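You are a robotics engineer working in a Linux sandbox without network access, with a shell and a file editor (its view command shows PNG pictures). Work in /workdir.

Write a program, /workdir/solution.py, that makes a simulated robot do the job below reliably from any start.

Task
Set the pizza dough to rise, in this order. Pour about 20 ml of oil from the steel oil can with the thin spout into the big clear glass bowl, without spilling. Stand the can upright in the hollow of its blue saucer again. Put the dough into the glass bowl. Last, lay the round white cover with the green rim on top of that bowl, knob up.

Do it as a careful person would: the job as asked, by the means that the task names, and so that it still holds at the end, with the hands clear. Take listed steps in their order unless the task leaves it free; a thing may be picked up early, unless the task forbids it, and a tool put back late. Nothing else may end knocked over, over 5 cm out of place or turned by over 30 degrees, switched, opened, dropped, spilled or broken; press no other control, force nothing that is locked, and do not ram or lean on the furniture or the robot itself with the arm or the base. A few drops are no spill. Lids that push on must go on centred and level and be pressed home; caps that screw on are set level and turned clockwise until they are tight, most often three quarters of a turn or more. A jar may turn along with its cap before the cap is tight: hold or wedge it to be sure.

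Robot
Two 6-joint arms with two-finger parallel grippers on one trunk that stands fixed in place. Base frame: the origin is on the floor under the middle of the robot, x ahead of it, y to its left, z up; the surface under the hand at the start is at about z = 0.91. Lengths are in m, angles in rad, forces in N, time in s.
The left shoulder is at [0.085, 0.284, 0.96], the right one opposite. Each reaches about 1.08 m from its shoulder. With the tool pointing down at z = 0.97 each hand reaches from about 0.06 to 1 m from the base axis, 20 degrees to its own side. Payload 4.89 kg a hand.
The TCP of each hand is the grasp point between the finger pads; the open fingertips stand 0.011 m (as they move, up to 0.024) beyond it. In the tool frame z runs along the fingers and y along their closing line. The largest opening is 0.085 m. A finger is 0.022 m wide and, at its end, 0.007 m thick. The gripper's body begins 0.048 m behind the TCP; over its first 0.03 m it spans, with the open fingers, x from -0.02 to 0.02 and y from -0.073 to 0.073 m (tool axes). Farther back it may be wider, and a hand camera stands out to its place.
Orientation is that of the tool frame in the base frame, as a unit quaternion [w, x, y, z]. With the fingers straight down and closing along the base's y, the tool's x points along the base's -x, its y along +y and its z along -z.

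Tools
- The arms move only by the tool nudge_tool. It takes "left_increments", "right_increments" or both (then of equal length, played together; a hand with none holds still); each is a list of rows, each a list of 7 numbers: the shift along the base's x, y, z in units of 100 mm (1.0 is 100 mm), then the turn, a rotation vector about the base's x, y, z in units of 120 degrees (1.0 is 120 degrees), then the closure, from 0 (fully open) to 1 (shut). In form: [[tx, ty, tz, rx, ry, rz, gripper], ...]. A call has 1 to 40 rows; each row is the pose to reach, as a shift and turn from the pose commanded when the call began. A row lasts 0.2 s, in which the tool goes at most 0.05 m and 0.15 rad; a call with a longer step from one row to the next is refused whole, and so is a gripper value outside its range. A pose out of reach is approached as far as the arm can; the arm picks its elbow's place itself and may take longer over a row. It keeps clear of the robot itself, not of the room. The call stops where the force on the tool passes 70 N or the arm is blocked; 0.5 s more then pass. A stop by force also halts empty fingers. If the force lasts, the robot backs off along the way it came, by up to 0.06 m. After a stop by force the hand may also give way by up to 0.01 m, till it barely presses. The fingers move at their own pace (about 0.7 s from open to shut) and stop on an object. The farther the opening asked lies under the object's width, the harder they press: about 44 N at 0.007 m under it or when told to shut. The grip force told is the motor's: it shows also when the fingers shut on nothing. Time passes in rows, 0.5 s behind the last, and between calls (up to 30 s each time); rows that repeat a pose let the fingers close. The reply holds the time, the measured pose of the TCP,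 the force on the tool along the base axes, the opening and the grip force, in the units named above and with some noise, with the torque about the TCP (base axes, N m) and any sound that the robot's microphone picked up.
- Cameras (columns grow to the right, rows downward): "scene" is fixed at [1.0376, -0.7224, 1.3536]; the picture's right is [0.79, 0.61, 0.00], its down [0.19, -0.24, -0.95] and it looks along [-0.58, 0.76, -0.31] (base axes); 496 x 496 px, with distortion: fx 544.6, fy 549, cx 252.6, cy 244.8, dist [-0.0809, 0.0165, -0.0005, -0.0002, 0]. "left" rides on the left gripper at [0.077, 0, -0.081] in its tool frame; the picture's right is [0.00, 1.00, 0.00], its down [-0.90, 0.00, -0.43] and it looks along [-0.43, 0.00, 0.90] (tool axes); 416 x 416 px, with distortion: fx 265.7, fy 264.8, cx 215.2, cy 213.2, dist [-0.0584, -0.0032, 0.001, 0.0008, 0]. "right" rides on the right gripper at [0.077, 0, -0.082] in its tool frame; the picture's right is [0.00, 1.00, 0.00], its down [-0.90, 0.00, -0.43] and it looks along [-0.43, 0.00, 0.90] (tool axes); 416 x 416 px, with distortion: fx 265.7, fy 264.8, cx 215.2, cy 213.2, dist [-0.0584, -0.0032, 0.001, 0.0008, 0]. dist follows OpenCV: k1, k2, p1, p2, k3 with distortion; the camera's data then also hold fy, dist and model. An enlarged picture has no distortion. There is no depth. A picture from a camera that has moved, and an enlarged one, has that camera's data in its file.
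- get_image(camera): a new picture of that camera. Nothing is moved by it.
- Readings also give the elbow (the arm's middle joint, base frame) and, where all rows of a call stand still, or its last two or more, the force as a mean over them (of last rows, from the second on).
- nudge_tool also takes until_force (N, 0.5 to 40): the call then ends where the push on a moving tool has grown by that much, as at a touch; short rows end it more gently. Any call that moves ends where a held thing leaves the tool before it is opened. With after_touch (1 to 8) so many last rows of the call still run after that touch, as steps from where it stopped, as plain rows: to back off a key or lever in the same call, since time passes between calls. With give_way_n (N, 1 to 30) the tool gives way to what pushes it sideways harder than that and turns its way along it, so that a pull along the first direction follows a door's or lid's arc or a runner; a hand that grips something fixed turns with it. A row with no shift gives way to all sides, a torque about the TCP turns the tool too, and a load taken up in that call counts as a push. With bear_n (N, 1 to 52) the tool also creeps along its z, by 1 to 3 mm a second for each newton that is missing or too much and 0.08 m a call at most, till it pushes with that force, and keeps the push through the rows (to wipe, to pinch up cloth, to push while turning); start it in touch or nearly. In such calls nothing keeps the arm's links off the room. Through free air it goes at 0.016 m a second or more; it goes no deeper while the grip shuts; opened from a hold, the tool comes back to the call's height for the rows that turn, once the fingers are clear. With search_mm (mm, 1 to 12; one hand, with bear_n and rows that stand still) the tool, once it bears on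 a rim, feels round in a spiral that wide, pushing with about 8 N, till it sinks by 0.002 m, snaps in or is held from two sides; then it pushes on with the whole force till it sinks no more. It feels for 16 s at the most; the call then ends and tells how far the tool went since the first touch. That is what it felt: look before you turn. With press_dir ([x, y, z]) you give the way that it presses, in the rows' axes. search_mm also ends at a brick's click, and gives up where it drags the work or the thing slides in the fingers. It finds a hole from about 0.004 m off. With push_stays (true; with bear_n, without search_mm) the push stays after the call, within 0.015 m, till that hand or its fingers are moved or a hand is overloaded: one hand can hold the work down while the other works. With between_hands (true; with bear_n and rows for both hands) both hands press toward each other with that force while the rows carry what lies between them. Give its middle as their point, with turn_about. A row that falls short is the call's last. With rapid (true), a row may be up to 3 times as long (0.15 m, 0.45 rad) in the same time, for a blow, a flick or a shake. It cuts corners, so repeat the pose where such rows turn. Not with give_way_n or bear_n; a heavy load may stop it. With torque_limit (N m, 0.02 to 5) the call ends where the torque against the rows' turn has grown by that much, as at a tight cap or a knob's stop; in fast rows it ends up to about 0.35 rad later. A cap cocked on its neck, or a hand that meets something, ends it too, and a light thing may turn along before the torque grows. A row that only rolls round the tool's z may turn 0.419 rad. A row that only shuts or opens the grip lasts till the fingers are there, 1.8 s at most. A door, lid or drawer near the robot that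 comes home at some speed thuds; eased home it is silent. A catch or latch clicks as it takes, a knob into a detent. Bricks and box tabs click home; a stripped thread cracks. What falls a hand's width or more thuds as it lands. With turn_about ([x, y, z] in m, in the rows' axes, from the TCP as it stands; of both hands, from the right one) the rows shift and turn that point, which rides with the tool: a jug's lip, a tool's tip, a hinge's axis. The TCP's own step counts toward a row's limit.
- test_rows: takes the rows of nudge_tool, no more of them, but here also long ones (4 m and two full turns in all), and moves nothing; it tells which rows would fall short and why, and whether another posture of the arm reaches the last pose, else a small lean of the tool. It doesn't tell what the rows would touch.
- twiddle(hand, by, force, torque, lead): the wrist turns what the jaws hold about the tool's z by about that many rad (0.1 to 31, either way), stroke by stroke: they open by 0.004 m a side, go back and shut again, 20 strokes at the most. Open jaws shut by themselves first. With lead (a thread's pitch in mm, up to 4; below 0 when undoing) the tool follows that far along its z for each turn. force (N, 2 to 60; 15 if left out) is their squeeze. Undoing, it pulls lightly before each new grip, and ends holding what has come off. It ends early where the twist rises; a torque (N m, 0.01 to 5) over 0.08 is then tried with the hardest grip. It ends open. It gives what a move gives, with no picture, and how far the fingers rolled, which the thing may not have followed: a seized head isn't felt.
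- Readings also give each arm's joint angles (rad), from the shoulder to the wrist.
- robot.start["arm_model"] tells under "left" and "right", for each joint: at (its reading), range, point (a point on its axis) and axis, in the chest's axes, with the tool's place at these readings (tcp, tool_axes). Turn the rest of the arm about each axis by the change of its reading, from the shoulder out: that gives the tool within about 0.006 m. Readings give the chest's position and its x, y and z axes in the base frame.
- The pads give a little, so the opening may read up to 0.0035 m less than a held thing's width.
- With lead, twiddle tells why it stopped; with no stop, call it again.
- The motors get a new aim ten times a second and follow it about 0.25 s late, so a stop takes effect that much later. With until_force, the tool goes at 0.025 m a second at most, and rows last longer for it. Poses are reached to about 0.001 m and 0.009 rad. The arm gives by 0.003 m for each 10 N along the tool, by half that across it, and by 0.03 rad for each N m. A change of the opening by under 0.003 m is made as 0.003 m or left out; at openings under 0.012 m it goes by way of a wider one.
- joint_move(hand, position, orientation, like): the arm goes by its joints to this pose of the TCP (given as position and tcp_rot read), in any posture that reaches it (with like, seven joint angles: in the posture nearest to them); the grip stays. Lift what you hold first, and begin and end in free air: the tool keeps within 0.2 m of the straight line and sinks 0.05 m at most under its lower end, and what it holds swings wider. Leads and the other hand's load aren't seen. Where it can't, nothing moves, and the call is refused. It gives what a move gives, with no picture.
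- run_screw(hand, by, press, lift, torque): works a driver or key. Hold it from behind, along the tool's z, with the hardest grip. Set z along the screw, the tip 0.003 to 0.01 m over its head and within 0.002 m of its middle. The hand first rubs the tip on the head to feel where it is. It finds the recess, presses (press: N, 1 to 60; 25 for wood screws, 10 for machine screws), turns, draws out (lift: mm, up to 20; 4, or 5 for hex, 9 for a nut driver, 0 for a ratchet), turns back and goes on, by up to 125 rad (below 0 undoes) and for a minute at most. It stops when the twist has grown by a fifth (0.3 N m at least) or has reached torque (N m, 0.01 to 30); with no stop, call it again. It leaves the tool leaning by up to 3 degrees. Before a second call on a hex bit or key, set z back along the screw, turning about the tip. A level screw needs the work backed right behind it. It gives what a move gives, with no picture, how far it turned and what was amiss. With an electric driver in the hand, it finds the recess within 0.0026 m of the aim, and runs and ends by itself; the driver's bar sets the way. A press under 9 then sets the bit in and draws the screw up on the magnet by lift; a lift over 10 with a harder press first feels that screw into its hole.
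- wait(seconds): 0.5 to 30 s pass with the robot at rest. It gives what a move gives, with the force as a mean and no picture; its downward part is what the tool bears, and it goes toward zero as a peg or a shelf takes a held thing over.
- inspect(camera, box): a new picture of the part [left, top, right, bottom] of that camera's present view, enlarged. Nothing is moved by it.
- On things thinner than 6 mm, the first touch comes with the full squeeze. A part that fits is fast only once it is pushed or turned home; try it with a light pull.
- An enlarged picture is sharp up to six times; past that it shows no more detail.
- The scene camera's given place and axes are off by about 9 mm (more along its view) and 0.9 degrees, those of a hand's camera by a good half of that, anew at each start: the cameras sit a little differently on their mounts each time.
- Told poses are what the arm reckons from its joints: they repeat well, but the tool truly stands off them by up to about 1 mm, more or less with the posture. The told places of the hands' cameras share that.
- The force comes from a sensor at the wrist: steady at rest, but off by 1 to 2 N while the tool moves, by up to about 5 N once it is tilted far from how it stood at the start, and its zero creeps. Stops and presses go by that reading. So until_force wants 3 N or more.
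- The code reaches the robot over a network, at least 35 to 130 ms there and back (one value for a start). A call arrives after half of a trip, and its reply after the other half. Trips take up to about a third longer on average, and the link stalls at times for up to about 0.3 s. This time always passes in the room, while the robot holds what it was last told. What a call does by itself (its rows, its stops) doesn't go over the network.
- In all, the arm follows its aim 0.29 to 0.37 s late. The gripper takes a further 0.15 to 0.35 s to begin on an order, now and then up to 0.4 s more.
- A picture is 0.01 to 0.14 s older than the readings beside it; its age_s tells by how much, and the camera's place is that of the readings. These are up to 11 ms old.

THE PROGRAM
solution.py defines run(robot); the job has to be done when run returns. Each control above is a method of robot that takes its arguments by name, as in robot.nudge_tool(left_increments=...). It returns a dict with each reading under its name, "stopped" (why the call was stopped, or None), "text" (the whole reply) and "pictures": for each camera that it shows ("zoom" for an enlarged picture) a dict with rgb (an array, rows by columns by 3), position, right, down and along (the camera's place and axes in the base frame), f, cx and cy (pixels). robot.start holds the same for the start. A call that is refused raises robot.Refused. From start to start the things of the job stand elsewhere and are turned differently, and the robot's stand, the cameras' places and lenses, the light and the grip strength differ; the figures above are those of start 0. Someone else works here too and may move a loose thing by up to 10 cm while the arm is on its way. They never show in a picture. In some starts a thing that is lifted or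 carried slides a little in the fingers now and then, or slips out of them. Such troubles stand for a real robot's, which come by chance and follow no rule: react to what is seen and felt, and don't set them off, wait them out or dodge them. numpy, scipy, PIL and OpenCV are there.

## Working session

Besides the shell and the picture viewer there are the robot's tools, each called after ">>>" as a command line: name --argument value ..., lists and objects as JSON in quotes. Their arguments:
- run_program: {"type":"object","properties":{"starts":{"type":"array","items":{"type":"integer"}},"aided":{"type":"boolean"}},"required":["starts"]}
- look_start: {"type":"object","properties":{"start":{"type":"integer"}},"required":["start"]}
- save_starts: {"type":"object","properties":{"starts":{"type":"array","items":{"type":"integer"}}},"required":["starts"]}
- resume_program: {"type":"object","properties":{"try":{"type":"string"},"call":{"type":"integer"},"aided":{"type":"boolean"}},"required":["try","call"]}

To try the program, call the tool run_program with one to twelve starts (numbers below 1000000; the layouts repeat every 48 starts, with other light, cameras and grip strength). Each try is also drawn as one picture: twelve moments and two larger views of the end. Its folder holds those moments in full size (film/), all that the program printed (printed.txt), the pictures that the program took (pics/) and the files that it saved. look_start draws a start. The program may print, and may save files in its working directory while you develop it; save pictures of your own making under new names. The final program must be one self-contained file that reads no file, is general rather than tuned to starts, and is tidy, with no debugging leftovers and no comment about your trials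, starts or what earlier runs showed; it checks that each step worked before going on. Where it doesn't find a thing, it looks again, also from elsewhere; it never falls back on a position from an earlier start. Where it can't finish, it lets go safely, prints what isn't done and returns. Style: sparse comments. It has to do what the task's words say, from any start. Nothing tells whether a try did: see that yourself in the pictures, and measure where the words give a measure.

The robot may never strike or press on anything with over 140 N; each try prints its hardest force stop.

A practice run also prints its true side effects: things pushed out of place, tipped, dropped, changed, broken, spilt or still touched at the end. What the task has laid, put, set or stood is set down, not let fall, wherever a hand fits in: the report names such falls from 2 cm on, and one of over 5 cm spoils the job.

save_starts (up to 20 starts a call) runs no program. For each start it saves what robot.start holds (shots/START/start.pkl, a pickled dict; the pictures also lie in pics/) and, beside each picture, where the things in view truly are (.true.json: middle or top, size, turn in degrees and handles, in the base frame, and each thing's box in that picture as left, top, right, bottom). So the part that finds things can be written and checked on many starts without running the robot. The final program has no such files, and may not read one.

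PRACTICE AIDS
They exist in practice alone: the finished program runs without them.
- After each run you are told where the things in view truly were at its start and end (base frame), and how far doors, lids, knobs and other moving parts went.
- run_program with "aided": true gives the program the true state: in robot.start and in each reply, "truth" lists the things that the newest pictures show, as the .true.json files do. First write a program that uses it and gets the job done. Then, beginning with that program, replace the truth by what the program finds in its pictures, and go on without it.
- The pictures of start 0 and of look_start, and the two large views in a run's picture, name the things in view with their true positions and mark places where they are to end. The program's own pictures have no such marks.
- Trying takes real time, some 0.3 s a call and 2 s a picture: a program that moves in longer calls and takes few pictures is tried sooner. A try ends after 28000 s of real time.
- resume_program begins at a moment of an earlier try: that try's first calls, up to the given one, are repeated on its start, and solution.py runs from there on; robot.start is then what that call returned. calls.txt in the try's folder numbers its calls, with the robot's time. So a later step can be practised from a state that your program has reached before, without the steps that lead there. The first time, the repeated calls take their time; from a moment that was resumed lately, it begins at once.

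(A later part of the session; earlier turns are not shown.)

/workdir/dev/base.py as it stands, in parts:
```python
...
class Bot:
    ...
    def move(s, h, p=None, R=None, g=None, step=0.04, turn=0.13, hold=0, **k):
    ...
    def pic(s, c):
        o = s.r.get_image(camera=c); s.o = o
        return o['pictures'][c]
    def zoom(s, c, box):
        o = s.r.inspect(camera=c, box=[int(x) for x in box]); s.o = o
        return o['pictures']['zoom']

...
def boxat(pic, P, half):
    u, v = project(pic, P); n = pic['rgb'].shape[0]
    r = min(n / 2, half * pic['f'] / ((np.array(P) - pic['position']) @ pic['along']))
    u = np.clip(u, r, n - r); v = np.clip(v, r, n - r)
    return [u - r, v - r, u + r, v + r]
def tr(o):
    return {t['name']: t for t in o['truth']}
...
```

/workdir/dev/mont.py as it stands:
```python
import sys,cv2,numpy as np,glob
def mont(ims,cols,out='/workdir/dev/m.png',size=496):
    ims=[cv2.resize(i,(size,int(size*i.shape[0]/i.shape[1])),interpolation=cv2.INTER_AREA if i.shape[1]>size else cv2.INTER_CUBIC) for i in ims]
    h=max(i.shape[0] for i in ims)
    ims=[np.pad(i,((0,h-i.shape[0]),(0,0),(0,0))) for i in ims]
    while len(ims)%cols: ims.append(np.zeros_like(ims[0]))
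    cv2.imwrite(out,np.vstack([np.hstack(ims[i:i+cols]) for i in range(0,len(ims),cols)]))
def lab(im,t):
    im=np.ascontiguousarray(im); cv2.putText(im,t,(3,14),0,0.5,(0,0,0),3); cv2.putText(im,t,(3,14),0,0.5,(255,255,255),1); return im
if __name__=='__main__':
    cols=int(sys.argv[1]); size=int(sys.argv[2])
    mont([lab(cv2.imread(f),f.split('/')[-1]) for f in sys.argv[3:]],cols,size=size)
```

View /workdir/dev/m.png

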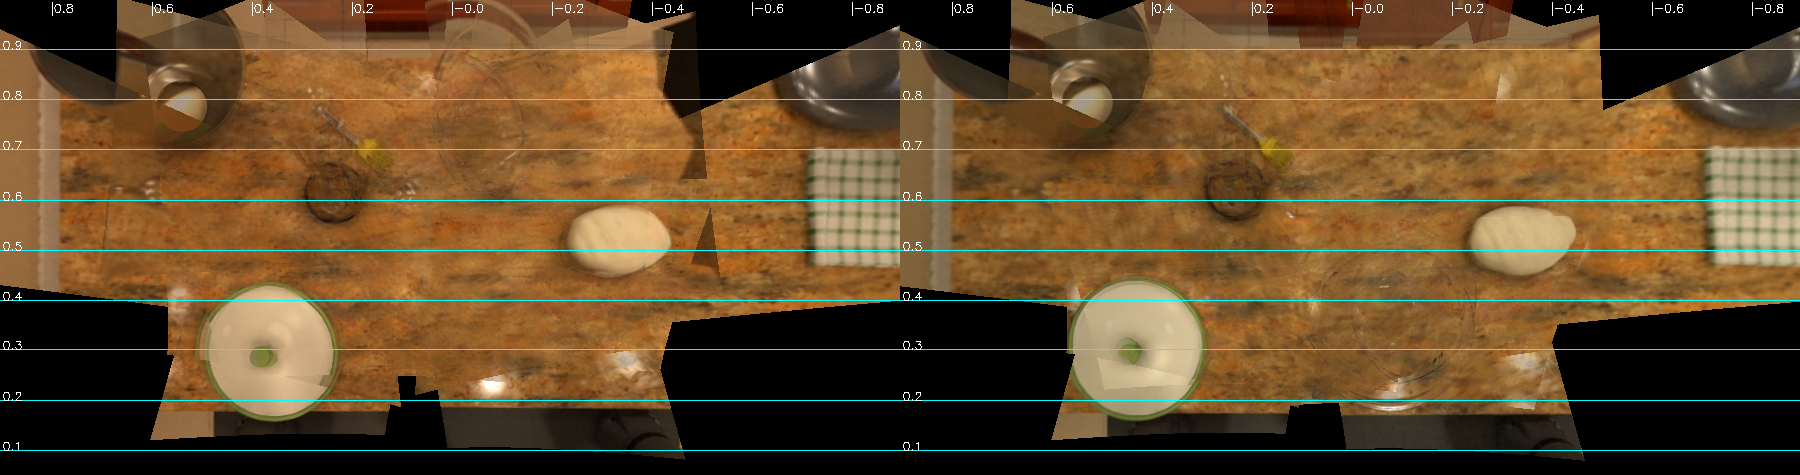

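```bash
cd /workdir && cat > dev/e6.py <<'E'
def main(b):
    for q in np.arange(0.2, 0.85, 0.06):
        rho = 0.33; a = q - np.arcsin(0.127 / rho)
        b.move('left', [0.06 + rho * np.cos(a), 0.42 + rho * np.sin(a), 1.12], step=0.04 if q < 0.21 else 0.007)
        b.pic('left'); T = tr(b.o)
        print(b.last['left_joint angles'][:2], b.last['left_ft_force'], b.last['chest position'], T.get('round bowl cover', {}).get('centre'))
        if b.last['stopped']: break
    sc = b.pic('scene'); b.zoom('scene', boxat(sc, [0.15, 0.3, 0.96], 0.15))
E
cat dev/base.py dev/e6.py > solution.py
```

```text
(no output)
```

>>> run_program --starts '[4,11]' --aided true

```text
start 4: the program ran to its end; ended at 8 s after 10 calls; force stops 0; side effects: none; picture: runs/008_start4/film.png
truly, at the start (base frame, m): steel oil can middle [0.613, 0.223, 0.998], turned -114.0 degrees; glass mixing bowl middle [0.708, -0.054, 0.965], turned 68.0 degrees; saucer top [0.615, 0.228, 0.914], turned -90.0 degrees; pizza dough middle [0.518, -0.321, 0.933]; round bowl cover middle [0.305, 0.361, 0.929], turned -88.0 degrees; glass bowl rim top [0.708, -0.054, 1.02], turned 68.0 degrees; oil can lid middle [0.615, 0.228, 1.094], turned to -0.0 degrees (shut 0.0, open 105.0); blue saucer middle [0.615, 0.228, 0.92], turned -90.0 degrees; brush bristles middle [0.683, 0.139, 0.916], turned to 1.7 degrees (shut -60.0, open 60.0); silicone basting brush middle [0.739, 0.205, 0.916], turned -130.0 degrees
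truly, at the end (base frame, m): steel oil can middle [0.613, 0.223, 0.998], turned -114.0 degrees; glass mixing bowl middle [0.708, -0.054, 0.965], turned 68.0 degrees; saucer top [0.615, 0.228, 0.914], turned -90.0 degrees; pizza dough middle [0.518, -0.321, 0.933]; round bowl cover middle [0.31, 0.363, 0.929], turned -88.0 degrees; glass bowl rim top [0.708, -0.054, 1.02], turned 68.0 degrees; oil can lid middle [0.615, 0.228, 1.094], turned to -0.0 degrees (shut 0.0, open 105.0); blue saucer middle [0.615, 0.228, 0.92], turned -90.0 degrees; steel mixer bowl middle [0.789, 0.494, 0.994], turned -82.0 degrees
truly, parts that move: oil can lid turns from 0 (shut) to 105 (open) degrees: -0 at the start, -0 to -0 on the way, -0 at the end; brush bristles turns from -60 (shut) to 60 (open) degrees: 1.7 at the start, 1.7 to 1.7 on the way, 1.7 at the end
[-0.225, -0.464] [0.2, 0.1, 0.1] [-0.0, 0.0001, 0.96] [0.305, 0.361, 0.929]
[-0.283, -0.464] [0.0, 0.2, -0.3] [-0.0, 0.0001, 0.96] [0.305, 0.361, 0.929]
[-0.342, -0.463] [0.0, 0.2, -0.1] [-0.0, 0.0001, 0.96] [0.306, 0.362, 0.929]
STOP stopped in row 3 (left hand): the arm was blocked (upper arm on something outside); the commanded pose is now the measured one
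[-0.377, -0.464] [0.2, 0.4, 0.0] [-0.0008, -0.0004, 0.9599] [0.31, 0.363, 0.929]

start 11: the program ran to its end; ended at 8 s after 10 calls; force stops 0; side effects: none; picture: runs/008_start11/film.png
truly, at the start (base frame, m): steel oil can middle [0.613, 0.223, 0.998], turned -114.0 degrees; glass mixing bowl middle [0.381, -0.074, 0.965], turned 169.0 degrees; saucer top [0.615, 0.228, 0.914], turned -90.0 degrees; pizza dough middle [0.518, -0.321, 0.933]; round bowl cover middle [0.31, 0.424, 0.929], turned 101.0 degrees; glass bowl rim top [0.381, -0.074, 1.02], turned 169.0 degrees; oil can lid middle [0.615, 0.228, 1.094], turned to -0.0 degrees (shut 0.0, open 105.0)
truly, at the end (base frame, m): steel oil can middle [0.613, 0.223, 0.998], turned -114.0 degrees; glass mixing bowl middle [0.381, -0.074, 0.965], turned 169.0 degrees; saucer top [0.615, 0.228, 0.914], turned -90.0 degrees; pizza dough middle [0.518, -0.321, 0.933]; round bowl cover middle [0.31, 0.424, 0.929], turned 101.0 degrees; glass bowl rim top [0.381, -0.074, 1.02], turned 169.0 degrees; oil can lid middle [0.615, 0.228, 1.094], turned to -0.0 degrees (shut 0.0, open 105.0); blue saucer middle [0.615, 0.228, 0.92], turned -90.0 degrees; steel mixer bowl middle [0.789, 0.494, 0.994], turned -82.0 degrees; brush bristles middle [0.683, 0.139, 0.916], turned to 1.7 degrees (shut -60.0, open 60.0)
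truly, parts that move: oil can lid turns from 0 (shut) to 105 (open) degrees: -0 at the start, -0 to -0 on the way, -0 at the end; brush bristles turns from -60 (shut) to 60 (open) degrees: 1.7 at the start, 1.7 to 1.7 on the way, 1.7 at the end
[-0.225, -0.464] [0.7, -0.2, -0.1] [0.0, 0.0001, 0.96] [0.31, 0.424, 0.929]
[-0.286, -0.463] [0.2, -0.2, -0.5] [0.0, 0.0001, 0.96] [0.31, 0.424, 0.929]
[-0.342, -0.464] [0.2, -0.3, -0.2] [0.0, 0.0001, 0.96] [0.31, 0.424, 0.929]
STOP stopped in row 3 (left hand): the arm was blocked; the commanded pose is now the measured one
[-0.379, -0.468] [0.1, 0.0, 0.0] [-0.0009, -0.0002, 0.9598] [0.31, 0.424, 0.929]
```

```bash
cd /workdir; python3 dev/mont.py 2 496 $(ls runs/008_start*/pics/*zoom.png)
```

```text
(no output)
```

View /workdir/dev/m.png

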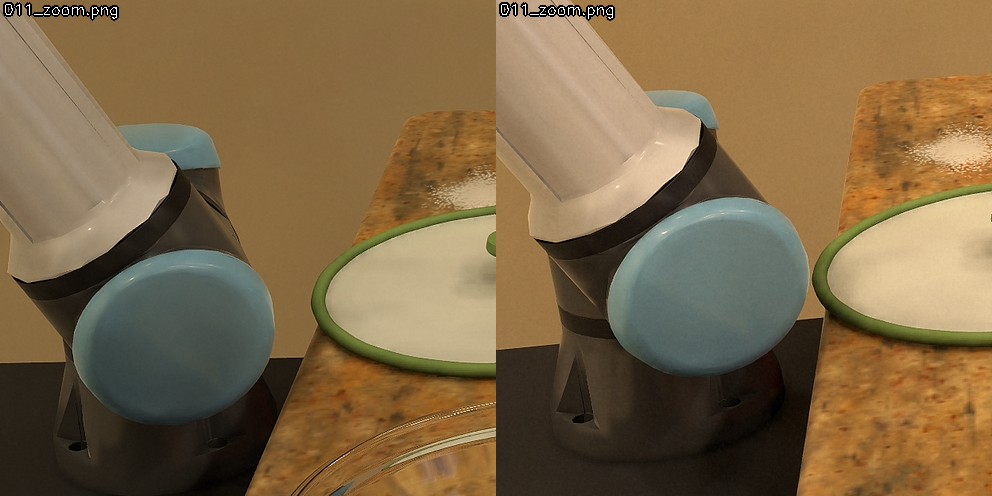

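```bash
cd /workdir && cat > dev/p1.py <<'E'
"""Oil the glass bowl, put the can back, put the dough in and lay the cover on."""
import itertools

import cv2
import numpy as np
from scipy.optimize import least_squares
from scipy.spatial.transform import Rotation

X, Y, Z = np.eye(3)
DEG = np.pi / 180
DOWN = np.diag([-1.0, 1.0, -1.0])
HANDS = ("left", "right")

TABLE = 0.91
COUNTER = ((0.56, 0.05), (0.50, 0.75))  # middle and half size of the area searched
RIM_Z, RIM_R = TABLE + 0.108, 0.122
BOWL_FLOOR = TABLE + 0.008
COVER_R, COVER_EDGE_H, KNOB_H = 0.14, 0.005, 0.039
SAUCER_R, SAUCER_Z, SAUCER_FLOOR = 0.0595, TABLE + 0.019, TABLE + 0.004

# The can's frame: origin under its middle, x toward the spout, z up.
CAN_R = 0.0315
SPOUT = np.array([[58, 30, 9], [64, 50, 8], [66, 80, 7.5], [68, 110, 6.5], [72, 140, 5.5],
                  [77, 152, 5], [85, 163, 4.5]]) / 1000  # x, z, radius
HANDLE = (np.array([[-36, 159], [-55, 161], [-66, 157], [-73, 145], [-77, 100], [-72, 83],
                    [-62, 60], [-52, 52], [-38, 50]]) / 1000,
          np.array([[-36, 146], [-55, 148], [-62, 140], [-64, 96], [-49, 66], [-38, 63]]) / 1000)


def turn(vector):
    return Rotation.from_rotvec(vector).as_matrix()


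def unit(v):
    return v / np.maximum(np.linalg.norm(v, axis=-1, keepdims=True), 1e-9)


def heading(angle):
    return np.array([np.cos(angle), np.sin(angle), 0.0])


def azimuth(v):
    return np.arctan2(v[1], v[0])


def at(point, z):
    return np.array([point[0], point[1], z])


def apart(a, b):
    return float(np.hypot(a[0] - b[0], a[1] - b[1]))


def blur(image, sigma):
    return cv2.GaussianBlur(image.astype(np.float32), (0, 0), sigma)


def disc(radius):
    return cv2.getStructuringElement(cv2.MORPH_ELLIPSE, (2 * radius + 1,) * 2)


def sample(image, uv):
    uv = np.clip(uv, -50, 5000).astype(np.float32)
    return cv2.remap(image, uv[..., 0], uv[..., 1], cv2.INTER_LINEAR)


def grid(middle, half, z, step):
    hx, hy = np.round(np.broadcast_to(half, 2) / step).astype(int)
    x, y = np.mgrid[-hx:hx + 1, -hy:hy + 1] * step
    return np.stack([x + middle[0], y + middle[1], np.full_like(x, z)], -1)


# ---------------------------------------------------------------- cameras

class View:
    """A picture, its camera's corrected pose and the part that no finger hides."""

    def __init__(self, camera, picture, mount=np.zeros(6), fingers=()):
        self.camera, self.picture, self.fingers = camera, picture, fingers
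        self.rgb = np.asarray(picture["rgb"], np.float32)
        self.focal = np.array([picture["f"], picture.get("fy", picture["f"])])
        self.middle = np.array([picture["cx"], picture["cy"]])
        self.dist = np.asarray(picture.get("dist", np.zeros(5)), float)
        self.told_eye = np.asarray(picture["position"], float)
        self.told_axes = np.stack([picture[k] for k in ("right", "down", "along")], 1)
        self.correct(mount)

    def pose(self, mount):
        return self.told_eye + self.told_axes @ mount[:3], self.told_axes @ turn(mount[3:])

    def correct(self, mount):
        self.eye, self.axes = self.pose(mount)
        free = np.ones(self.rgb.shape[:2], np.uint8)
        for corners in self.fingers:
            cv2.fillConvexPoly(free, cv2.convexHull(self.project(corners).astype(np.int32)), 0)
        free[:2] = free[-2:] = free[:, :2] = free[:, -2:] = 0
        self.free = free.astype(np.float32)

    def project(self, points):
        p = (points - self.eye) @ self.axes
        depth = np.maximum(p[..., 2], 1e-3)
        x, y = p[..., 0] / depth, p[..., 1] / depth
        k1, k2, p1, p2, k3 = self.dist
        r2 = np.minimum(x * x + y * y, 2.0)
        gain = 1 + r2 * (k1 + r2 * (k2 + r2 * k3)) + 2 * np.clip(p1 * y + p2 * x, -0.1, 0.1)
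        return np.stack([x * gain + p2 * r2, y * gain + p1 * r2], -1) * self.focal + self.middle

    def flat(self, points):
        """The colours seen at these points, and which of the points are in sight."""
        uv = self.project(points)
        i, j = np.array(uv.shape[:2]) // 2
        spacing = np.linalg.norm(uv[i + 1, j + 1] - uv[i, j]) / 1.41
        return sample(blur(self.rgb, np.clip(spacing / 2.5, 0.4, 1.5)), uv), sample(self.free, uv) > 0.99

    def pixel(self, point):
        """The size of a pixel at this point."""
        return max((point - self.eye) @ self.axes[:, 2], 0.02) / self.focal[0]


def finger_boxes(position, axes, opening):
    boxes = []
    for side in (-1, 1):
        inner = opening / 2 - 0.004
        tip = 0.017 + 0.013 * (1 - opening / 0.085) ** 0.5 if opening < 0.085 else 0.017
        pad = itertools.product((-0.016, 0.016), (inner, inner + 0.018), (tip, -0.03))
        link = itertools.product((-0.022, 0.022), (inner - 0.004, 0.077), (-0.025, -0.05))
        boxes.append(np.array([*pad, *link]) * [1, side, 1])
    boxes.append(np.array([*itertools.product((-0.024, 0.024), (-0.07, 0.07), (-0.044, -0.07))]))
    return [position + box @ axes.T for box in boxes]


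def texture_matches(views, reach):
    """Pairs of rays, in their cameras' axes, that meet the same speck of the counter."""
    points = grid(COUNTER[0], (0.38, 0.7), TABLE, 0.002)
    half, flats, matches = 12, [], []
    for view in views:
        rgb, seen = view.flat(points)
        grey = np.log(rgb.sum(-1) + 30)
        seen &= unit(view.eye - points)[..., 2] > 0.62
        flats.append((np.clip(blur(grey, 0.8) - blur(grey, 4), -0.15, 0.15),
                      cv2.erode(seen.astype(np.uint8), np.ones((2 * half + 5,) * 2, np.uint8))))
    wide = half + reach
    for a, b in itertools.combinations(range(len(views)), 2):
        (one, seen_a), (two, seen_b) = flats[a], flats[b]
        pairs = []
        for i, j in np.argwhere((seen_a & seen_b)[wide:-wide:14, wide:-wide:14]) * 14 + wide:
            patch = one[i - half:i + half + 1, j - half:j + half + 1]
            score = cv2.matchTemplate(two[i - wide:i + wide + 1, j - wide:j + wide + 1], patch,
                                      cv2.TM_CCOEFF_NORMED)
            u, v = np.unravel_index(score.argmax(), score.shape)
            if score[u, v] > 0.6 and 0 < u < 2 * reach and 0 < v < 2 * reach:
                shift = [k - reach + (s[2] - s[0]) / (4 * s[1] - 2 * s[0] - 2 * s[2] + 1e-9)
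                         for k, s in ((u, score[u - 1:u + 2, v]), (v, score[u, v - 1:v + 2]))]
                pairs.append((points[i, j], points[i, j] + 0.002 * at(shift, 0)))
        if len(pairs) > 5:
            matches.append([(views[k], (p - views[k].eye) @ views[k].axes)
                            for k, p in zip((a, b), np.array(pairs).swapaxes(0, 1))])
    return matches


def calibrate(views):
    """How each hand camera truly sits: the mounts that make all views of the counter agree."""
    def on_table(view, rays, mounts):
        eye, axes = view.pose(mounts.reshape(2, 6)[HANDS.index(view.camera)])
        rays = rays @ axes.T
        return (eye + rays * (TABLE - eye[2]) / rays[:, 2:])[:, :2]

    def misfit(mounts, matches):
        gaps = [(on_table(*a, mounts) - on_table(*b, mounts)).ravel() for a, b in matches]
        return np.concatenate(gaps + [mounts * np.tile([0.1] * 3 + [0.05] * 3, 2)])

    mounts = np.zeros(12)
    for reach, scales in ((17, (0.01, 0.003, 0.001)), (3, (0.0005,))):
        matches = texture_matches(views, reach)
        for scale in scales:
            mounts = least_squares(misfit, mounts, loss="cauchy", f_scale=scale, x_scale=0.005,
                                   args=(matches,)).x
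        for view in views:
            view.correct(mounts.reshape(2, 6)[HANDS.index(view.camera)])
    agreeing = np.sum(np.abs(misfit(mounts, matches)) < 0.001) // 2
    return dict(zip(HANDS, mounts.reshape(2, 6))), agreeing
E
cat > dev/ld.py <<'E'
import pickle,glob,time,sys
sys.path.insert(0,'/workdir/dev')
from mont import mont,lab
import numpy as np
def load(S,path):
    L=pickle.load(open(glob.glob(f'/workdir/runs/{path}/log.pkl')[0],'rb'))
    views=[];T={};last=None
    for i,(n,k,o) in enumerate(L):
        if 'clock' in o: last=o
        T=dict(T); T.update({t['name']:t for t in o.get('truth',[])})
        for c,p in o['pictures'].items():
            c=k.get('camera',c)
            f=()
            if c!='scene':
                q=last[c+'_tcp_rot']; f=S.finger_boxes(np.array(last[c+'_position']),S.Rotation.from_quat([*q[1:],q[0]]).as_matrix(),last[c+'_grip_width'])
            v=S.View(c,p,fingers=f); v.T=T; v.call=i; v.last=last; v.zoom=n=='inspect'; views.append(v)
    return views,T,L
E
cat > dev/a.py <<'E'
from ld import *
import p1 as S
ims=[]
for s in (52,53,57,58,59,65):
    V,T,L=load(S,f'007_start{s}')
    V=[v for v in V if v.camera!='scene']
    t=time.time(); m,n=S.calibrate(V[:6]); print(s,n,round(time.time()-t,1),{h:np.round(x*1000,1).tolist() for h,x in m.items()})
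    m,n=S.calibrate([v for v in V[2:9] if not v.zoom]); print(s,n,round(time.time()-t,1),{h:np.round(x*1000,1).tolist() for h,x in m.items()})
    ims+=[(v.rgb*(0.5+0.5*v.free[...,None])+60*(1-v.free[...,None])).astype(np.uint8)[...,::-1] for v in V[:1]]
mont(ims,6,size=300)
E
python3 dev/a.py
```

```text
52 1038 1.0 {'left': [0.9, 4.7, 3.4, -11.4, -3.1, 3.1], 'right': [2.4, -0.7, -2.8, 7.5, -4.3, -2.5]}
52 832 1.9 {'left': [1.4, 5.8, 3.7, -9.6, -4.5, 4.2], 'right': [1.5, -1.1, -2.7, 6.9, -2.7, -2.9]}
53 1238 0.9 {'left': [-4.1, -2.9, -1.9, 9.2, -1.5, 5.8], 'right': [5.4, 4.0, -1.4, -5.8, -2.2, -7.7]}
53 1018 1.8 {'left': [-4.4, -2.7, -1.7, 9.4, -1.1, 5.0], 'right': [4.5, 4.2, -1.5, -5.4, -0.6, -8.4]}
57 1052 0.9 {'left': [4.9, 3.0, -6.0, -10.2, 1.3, 1.4], 'right': [1.8, 7.1, 8.8, -6.7, 3.6, 5.9]}
57 816 1.7 {'left': [7.6, 3.9, -4.9, -8.1, -4.3, 1.7], 'right': [2.1, 8.1, 8.1, -5.3, 3.1, 5.0]}
58 1002 0.9 {'left': [1.1, 1.0, -0.6, -1.9, -5.5, -0.8], 'right': [6.1, -0.8, 0.8, -1.7, -4.7, 3.2]}
58 768 1.8 {'left': [0.7, 1.3, -1.4, -1.4, -4.6, -1.5], 'right': [3.4, 1.2, 0.4, 2.7, -0.2, 4.9]}
59 1023 0.9 {'left': [-1.5, 1.7, 3.8, 1.3, -6.1, -7.5], 'right': [0.7, -0.7, 12.3, -3.9, 4.2, 8.1]}
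59 917 1.6 {'left': [-0.8, 1.4, 3.8, 0.9, -7.3, -7.2], 'right': [0.9, -1.1, 12.3, -4.3, 4.0, 7.7]}
65 1059 0.9 {'left': [-0.7, 5.3, -3.2, -8.2, 9.5, -3.6], 'right': [-2.2, -4.7, 4.1, -6.9, -2.3, -2.1]}
65 939 1.7 {'left': [-0.8, 4.3, -3.0, -9.5, 9.7, -3.9], 'right': [-2.0, -4.4, 3.7, -6.3, -2.9, -2.1]}
```

View /workdir/dev/m.png

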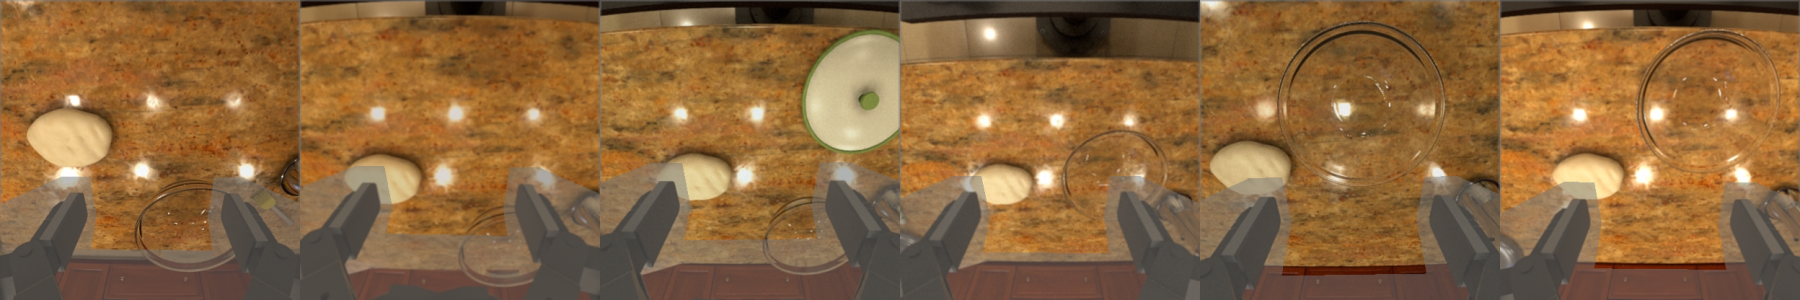

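```bash
cd /workdir && sed -i 's/(-0.024, 0.024), (-0.07, 0.07), (-0.044, -0.07)/(-0.021, 0.021), (-0.07, 0.07), (-0.056, -0.07)/' dev/p1.py && cat > dev/p2.py <<'E'


# ---------------------------------------------------------------- finding things

def edge_field(rgb, sigma=1.0):
    """Edges as complex numbers: twice their normal's angle, and a strength under 1."""
    smooth = blur(np.sqrt(rgb + 4), sigma)
    g0, g1 = np.gradient(smooth, axis=(0, 1))
    field = ((g0 + 1j * g1) ** 2).sum(-1)
    size = np.abs(field)
    return field / (size + blur(np.sqrt(size), 8 * sigma) ** 2 + 0.002)


def greenness(rgb):
    r, g, b = np.moveaxis(np.log(rgb + 8), -1, 0)
    return np.clip((g - r + 0.35 * (g - b) - 0.02) / 0.2, 0, 1) * np.clip((g - r + 0.22) / 0.12, 0, 1)


def blueness(rgb):
    r, _, b = np.moveaxis(np.log(rgb + 8), -1, 0)
    return np.clip((b - r + 0.8) / 0.7, 0, 1) * np.clip((110 - rgb[..., 0]) / 50, 0, 1)


def ring(radius, width, step):
    n = int((radius + 0.016) / step)
    offset = np.mgrid[-n:n + 1, -n:n + 1] * step
    offset = offset[0] + 1j * offset[1]

    def band(r):
        weight = np.exp(-0.5 * ((np.abs(offset) - r) / width) ** 2)
        return weight / weight.sum()
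    return band, np.exp(2j * np.angle(offset))


def correlate(image, kernel):
    return cv2.filter2D(image.astype(np.float32), -1, kernel.astype(np.float32),
                        borderType=cv2.BORDER_CONSTANT)


def rim_evidence(rgb, seen, step):
    band, radial = ring(RIM_R, 0.0025, step)
    field, kernel = edge_field(rgb, 0.7) * seen, band(RIM_R) * radial
    return correlate(field.real, kernel.real) + correlate(field.imag, kernel.imag), correlate(seen, band(RIM_R))


def saucer_evidence(rgb, seen, step):
    band, _ = ring(SAUCER_R, 0.002, step)
    inside = band(SAUCER_R - 0.003)
    return correlate(blueness(rgb) * seen, inside - band(SAUCER_R + 0.004)), correlate(seen, inside)


def cover_evidence(rgb, seen, step):
    band, _ = ring(COVER_R, 0.0025, step)
    edge = band(COVER_R - 0.005)
    return correlate(greenness(rgb) * seen, edge - band(COVER_R - 0.02)), correlate(seen, edge)


def find_ring(views, evidence, z, near=None, reach=0.13):
    """The middle of the level ring at height z that the views bear out best, and its score."""
    step = 0.002 if near is None or reach > 0.03 else 0.001
    points = grid(*COUNTER, z, step) if near is None else grid(near, reach + 0.16, z, step)
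    total = weight = 0
    for view in views:
        rgb, seen = view.flat(points)
        seen &= unit(view.eye - points)[..., 2] > 0.4
        part, share = evidence(rgb, cv2.erode(seen.astype(np.uint8), disc(2)), step)
        total, weight = total + part, weight + share
    score = total / (weight + 0.15 * len(views))
    if near is not None:
        score[np.linalg.norm(points - at(near, z), axis=-1) > reach] = -1
    i, j = np.unravel_index(score.argmax(), score.shape)
    if step > 0.001:
        return find_ring(views, evidence, z, points[i, j], 0.006)
    return points[i, j], float(score[i, j])


def find_dough(views, near=None, avoid=(), z=TABLE + 0.025):
    """The dough's middle, the heading of its length, and its area; None if it isn't seen."""
    step = 0.002
    points = grid(*COUNTER, z, step) if near is None else grid(near, 0.26, z, step)
    votes = looks = 0
    for view in views:
        rgb, seen = view.flat(points)
        seen &= unit(view.eye - points)[..., 2] > 0.55
        if seen.sum() < 500:
            continue
        r, g, b = np.moveaxis(np.log(blur(rgb, 1) + 8), -1, 0)
        light = r + g + b
        pale = (b - r > np.percentile((b - r)[seen], 25) + 0.36) & (light > np.percentile(light[seen], 40))
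        pale &= (rgb[..., 2] < 235) & (greenness(rgb) < 0.9)
        votes, looks = votes + (pale & seen), looks + seen.astype(int)
    mask = np.zeros(points.shape[:2], bool) | (votes > 0.55 * looks)
    for middle, radius in avoid:
        mask &= np.linalg.norm(points - at(middle, z), axis=-1) > radius
    mask = cv2.morphologyEx(cv2.medianBlur(mask.astype(np.uint8), 5), cv2.MORPH_OPEN, disc(13))
    count, labels = cv2.connectedComponents(mask)
    blobs = [points[labels == k] for k in range(1, count)]
    blobs = [blob for blob in blobs if 0.007 < len(blob) * step ** 2 < 0.03]
    if not blobs:
        return None
    blob = min(blobs, key=lambda blob: abs(len(blob) * step ** 2 - 0.018))
    length = np.linalg.eigh(np.cov(blob[:, :2].T))[1][:, 1]
    return blob.mean(0), azimuth(length), len(blob) * step ** 2


def resample(line, count):
    run = np.r_[0, np.cumsum(np.linalg.norm(np.diff(line[:, :2], axis=0), axis=1))]
    return np.stack([np.interp(np.linspace(0, run[-1], count), run, column) for column in line.T], 1)


def can_outline(eye):
    """Points and tangents of the can's edges as seen from eye, all in the can's frame."""
    curves = []

    def tube(line):
        middle = line[:, :1] * X + line[:, 1:2] * Z
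        across = np.cross(unit(np.gradient(middle, axis=0)), eye - middle)
        gap = np.maximum((across ** 2).sum(1, keepdims=True) - line[:, 2:] ** 2, 1e-4)
        curves.extend(middle + side * line[:, 2:] * across / np.sqrt(gap) for side in (-1, 1))

    def arc(middle, u, v, radius, span, count):
        angle = np.linspace(-span, span, count)[:, None]
        curves.append(middle + radius * (np.cos(angle) * u + np.sin(angle) * v))

    tube(resample(SPOUT, 24))
    tube(resample(np.array([[0, 0.055, CAN_R], [0, 0.165, CAN_R]]), 20))
    for line in HANDLE:
        curves.append(resample(line, 24) @ [X, Z])
    front = unit(at(eye, 0))
    side = np.cross(Z, front)
    arc(0.170 * Z, front, side, 0.033, 1.7, 18)
    arc(0.041 * Z, front, side, 0.042, 1.5, 14)
    arc(0.005 * Z, front, side, 0.052, 1.5, 14)
    arc(0.173 * Z, unit(np.cross(eye - 0.173 * Z, side)), side, 0.0295, 1.3, 14)
    points = np.concatenate(curves)
    tangents = unit(np.concatenate([np.gradient(curve, axis=0) for curve in curves]))
    sight = points + unit(eye - points) * np.linspace(0.01, 0.2, 20)[:, None, None]
    hidden = (np.hypot(sight[..., 0], sight[..., 1]) < CAN_R - 0.002) & (sight[..., 2] < 0.195)
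    return points, tangents, ~hidden.any(0)


class CanFit:
    """Scores poses of the can by how well its outline lies on the edges in some views."""

    def __init__(self, views):
        self.views = views
        self.edges = [edge_field(view.rgb) * view.free for view in views]

    def soften(self, base, width):
        self.fields = [blur(np.stack([edges.real, edges.imag], -1),
                            max(0.6, width / view.pixel(base + 0.1 * Z)))
                       for view, edges in zip(self.views, self.edges)]

    def score(self, bases, axes):
        total = 0
        for view, field in zip(self.views, self.fields):
            points, tangents, seen = can_outline((view.eye - bases.mean(0)) @ axes)
            points, tangents = points[seen] @ axes.T + bases[:, None], tangents[seen] @ axes.T
            uv = view.project(points)
            along = unit(view.project(points + 0.001 * tangents) - uv)
            normal = (along[..., 0] - 1j * along[..., 1]) ** 2
            found = sample(field, uv)
            total = total + (found[..., 0] * normal.real + found[..., 1] * normal.imag).sum(1) / len(seen)
        return total / len(self.views)

    def best(self, base, axes, shifts, turns):
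        poses = [turn(vector) @ axes for vector in turns]
        scores = np.array([self.score(base + shifts, pose) for pose in poses])
        i, j = np.unravel_index(scores.argmax(), scores.shape)
        return base + shifts[j], poses[i], float(scores[i, j])

    def standing(self, base, yaw=0.0, yaw_reach=np.pi, reach=0.012):
        """The pose of the upright can near base: its foot, its axes and the score."""
        axes = turn(yaw * Z)
        for width, step, yaw_step in ((0.0015, 0.002, 4 * DEG), (0.0006, 0.0006, DEG)):
            self.soften(base, width)
            shifts = grid((0, 0), reach, 0, step).reshape(-1, 3)
            turns = np.arange(-yaw_reach, yaw_reach + 1e-6, yaw_step)[:, None] * Z
            base, axes, score = self.best(base, axes, shifts, turns)
            reach, yaw_reach = 0.0024, 5 * DEG
        return base, axes, score
E
cat dev/p1.py dev/p2.py > dev/pp.py
cat > dev/a.py <<'E'
from ld import *
import pp as S, cv2
ims=[]
def draw(v,base,axes):
    im=cv2.resize(v.rgb.astype(np.uint8)[...,::-1],None,fx=2,fy=2,interpolation=cv2.INTER_CUBIC)
    p,t,seen=S.can_outline((v.eye-base)@axes)
    for u in v.project(p[seen]@axes.T+base): cv2.circle(im,tuple(int(round(x*2+0.5)) for x in u),1,(0,255,0),-1)
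    return im
for s in (52,53,57,58,59,65):
    V,T,L=load(S,f'007_start{s}')
    V=[v for v in V if v.camera!='scene']
    m,n=S.calibrate(V[:6])
    for v in V: v.correct(m[v.camera])
    def e(r,name): return '%s %.2f'%(np.round((r[0][:2]-T[name]['centre'][:2])*1000,1),r[-1]*(100 if 'dough' in name else 1))
    t=time.time()
    print(s,'bowl',e(S.find_ring(V[:6],S.rim_evidence,S.RIM_Z),'glass mixing bowl'),e(S.find_ring(V[8:9],S.rim_evidence,S.RIM_Z),'glass mixing bowl'),
     'cover',e(S.find_ring(V[:6],S.cover_evidence,0.915),'round bowl cover'),'dough',e(S.find_dough(V[:6],avoid=[(T['round bowl cover']['centre'],0.16)]),'pizza dough'))
    r=S.find_ring(V[:6],S.saucer_evidence,S.SAUCER_Z); print('   saucer',e(r,'oil can lid'),e(S.find_ring(V[7:8],S.saucer_evidence,S.SAUCER_Z),'oil can lid'),end=' can')
    for vs in (V[:6],V[7:8],V[9:10],V[10:11]):
        b,a,sc=S.CanFit(vs).standing(S.at(r[0],0.914)); print(' |',e((b,sc),'oil can lid'),round(S.azimuth(a[:,0])/S.DEG),end='')
    print(' t',round(time.time()-t,1))
    if s in(53,59):
        b=S.at(T['oil can lid']['centre'],0.914); a=S.turn(-114*S.DEG*S.Z)
        ims+=[draw(V[7],b,a),draw(V[10 if s==53 else 9],b,a)]
mont(ims,2,size=832)
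E
python3 dev/a.py
```

```text
52 bowl [-3. -1.] 0.27 [3. 4.] 0.34 cover [-3.  2.] 0.56 dough [0.5 1.8] 1.91
   saucer [-1. -1.] 0.09 [1. 1.] 0.42 can | [-1.6 -1.4] 0.13 -118 | [ 6.2 -2.4] 0.30 -115 | [11.6 -5. ] 0.36 -114 | [ 8.4 -3.6] 0.25 -116 t 5.6
53 bowl [-2. -1.] 0.29 [-3.  0.] 0.29 cover [1. 1.] 0.60 dough [1.6 0.6] 1.96
   saucer [-492. -680.] 0.08 [2. 0.] 0.45 can | [-480. -692.] 0.01 -132 | [-506.4 -694.4] 0.00 175 | [-506.4 -694.4] 0.00 175 | [-506.4 -694.4] 0.00 175 t 6.1
57 bowl [-3. -1.] 0.30 [-279.   50.] 0.28 cover [0. 0.] 0.67 dough [1.1 2.8] 1.92
   saucer [-490. -382.] 0.10 [0. 1.] 0.47 can | [-477.6 -388.8] 0.02 -106 | [-504.4 -396.4] 0.00 175 | [-504.4 -396.4] 0.00 175 | [-504.4 -396.4] 0.00 175 t 6.2
58 bowl [2. 0.] 0.28 [-6.  5.] 0.32 cover [0. 0.] 0.61 dough [0.4 2.6] 1.93
   saucer [-544. -657.] 0.09 [1. 0.] 0.44 can | [-536.6 -656.6] 0.02 54 | [-558.4 -671.4] 0.00 175 | [-558.4 -671.4] 0.00 175 | [-558.4 -671.4] 0.00 175 t 5.7
59 bowl [ 1. -1.] 0.29 [2. 3.] 0.34 cover [-1. -1.] 0.62 dough [2.4 2. ] 1.89
   saucer [ 0. -1.] 0.13 [ 1. -1.] 0.45 can | [0.6 3.6] 0.12 -122 | [10.4 -4.8] 0.30 -118 | [14.4 -6.2] 0.35 -116 | [10.6 -4.4] 0.26 -118 t 5.8
65 bowl [2. 1.] 0.30 [-6.  2.] 0.33 cover [0. 0.] 0.55 dough [0.4 1. ] 1.93
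   saucer [-495. -655.] 0.07 [ 1. -1.] 0.43 can | [-480.6 -661.6] 0.02 -118 | [-509.4 -669.4] 0.00 175 | [-509.4 -669.4] 0.00 175 | [-509.4 -669.4] 0.00 175 t 6.1
```

View /workdir/dev/m.png

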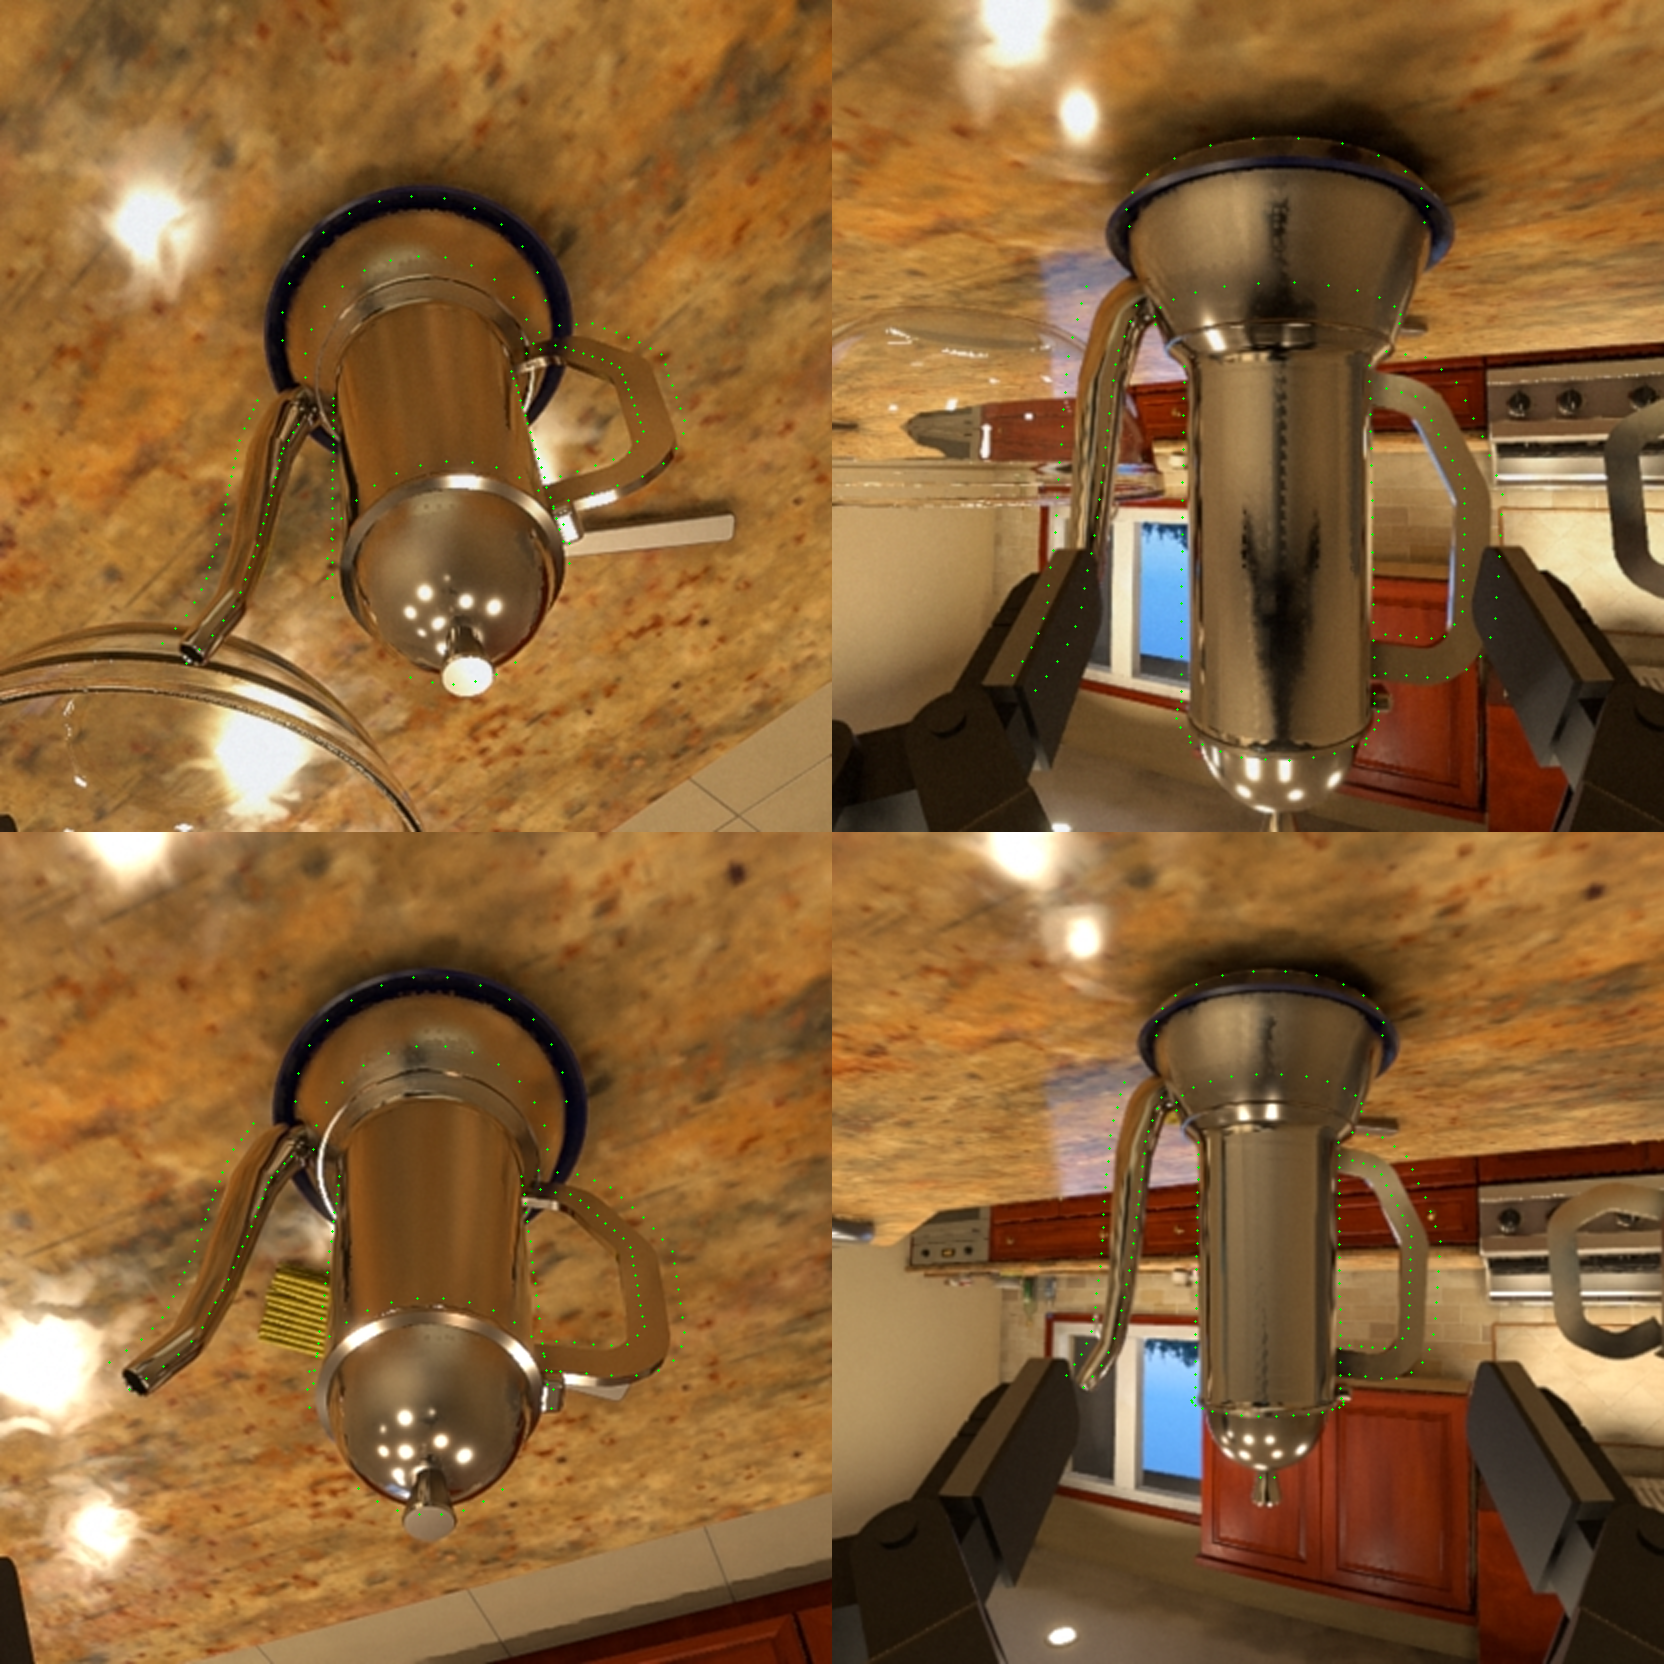

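```bash
cd /workdir && cat > dev/a.py <<'E'
from ld import *
import pp as S, cv2
from scipy.ndimage import maximum_filter
acc=[];H=0;B=0
rs=np.arange(3,64,0.5)/1000; hs=np.arange(0,225,0.5)/1000
rb=np.arange(105,130,0.5)/1000; hb=np.arange(70,120,0.5)/1000
def circ(v,c,rs,hs,span):
    f=S.edge_field(v.rgb)*v.free; f=np.stack([f.real,f.imag],-1).astype(np.float32)
    a=S.azimuth(v.eye-c)+np.linspace(-span,span,60); d=np.stack([np.cos(a),np.sin(a),0*a],1); t=np.cross(S.Z,d)
    out=[]
    for r in rs:
        P=c+r*d+hs[:,None,None]*S.Z; uv=v.project(P); al=S.unit(v.project(P+0.001*t)-uv); n=(al[...,0]-1j*al[...,1])**2
        g=S.sample(f,uv); out.append((g[...,0]*n.real+g[...,1]*n.imag).mean(1))
    return np.array(out)
for s in (52,53,57,58,59,65):
    V,T,L=load(S,f'007_start{s}')
    V=[v for v in V if v.camera!='scene']
    m,n=S.calibrate(V[:6])
    for v in V: v.correct(m[v.camera])
    c=S.at(T['oil can lid']['centre'],0.914); e=S.heading(-114*S.DEG)
    x,h=np.meshgrid(np.arange(100,-90,-0.2)/1000,np.arange(230,-5,-0.2)/1000)
    for v in V[9:10]:
        acc.append(S.sample(v.rgb,v.project(c+x[...,None]*e+h[...,None]*S.Z)))
    for v in (V[7],V[9],V[10],V[7]): H=H+circ(v,c,rs,hs,1.4)/24
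    for v in V[:9]: B=B+circ(v,S.at(T['glass mixing bowl']['centre'],0.91),rb,hb,3.1)/54
for M,r,h in((H,rs,hs),(B,rb,hb)):
  pk=np.argwhere((M==maximum_filter(M,3))&(M>0.45*M.max()))
  print([(r[i]*1000,round(h[j]*1000,1),round(M[i,j],2)) for i,j in pk].__repr__().replace('np.float64',''))
im=np.mean(acc,0).astype(np.uint8)[...,::-1].copy()
for x in range(-80,101,10): 
    u=int((100-x)*5); im[:,u:u+1]=im[:,u:u+1]//2+np.uint8([127,127,0]); cv2.putText(im,str(x),(u+2,12),0,0.4,(255,255,255))
for x in range(0,230,10): 
    u=int((230-x)*5); im[u:u+1]=im[u:u+1]//2+np.uint8([127,127,0]); cv2.putText(im,str(x),(2,u-2),0,0.4,(255,255,255))
cv2.imwrite('dev/m.png',im)
E
python3 dev/a.py
```

```text
[((6.0), (214.5), (0.43)), ((26.5), (171.5), (0.37)), ((30.0), (169.0), (0.39)), ((33.0), (0.0), (0.33)), ((39.0), (51.0), (0.31)), ((46.5), (0.5), (0.42)), ((50.0), (12.0), (0.68)), ((55.5), (0.0), (0.36)), ((58.5), (16.5), (0.6)), ((59.0), (14.5), (0.6))]
[((113.5), (82.5), (0.2)), ((115.0), (117.5), (0.14)), ((115.5), (70.0), (0.15)), ((115.5), (114.5), (0.13)), ((117.0), (101.0), (0.21)), ((118.0), (90.5), (0.27)), ((121.0), (107.5), (0.22)), ((123.0), (94.5), (0.21)), ((123.0), (111.5), (0.23)), ((126.5), (101.0), (0.21)), ((126.5), (108.5), (0.25))]
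```

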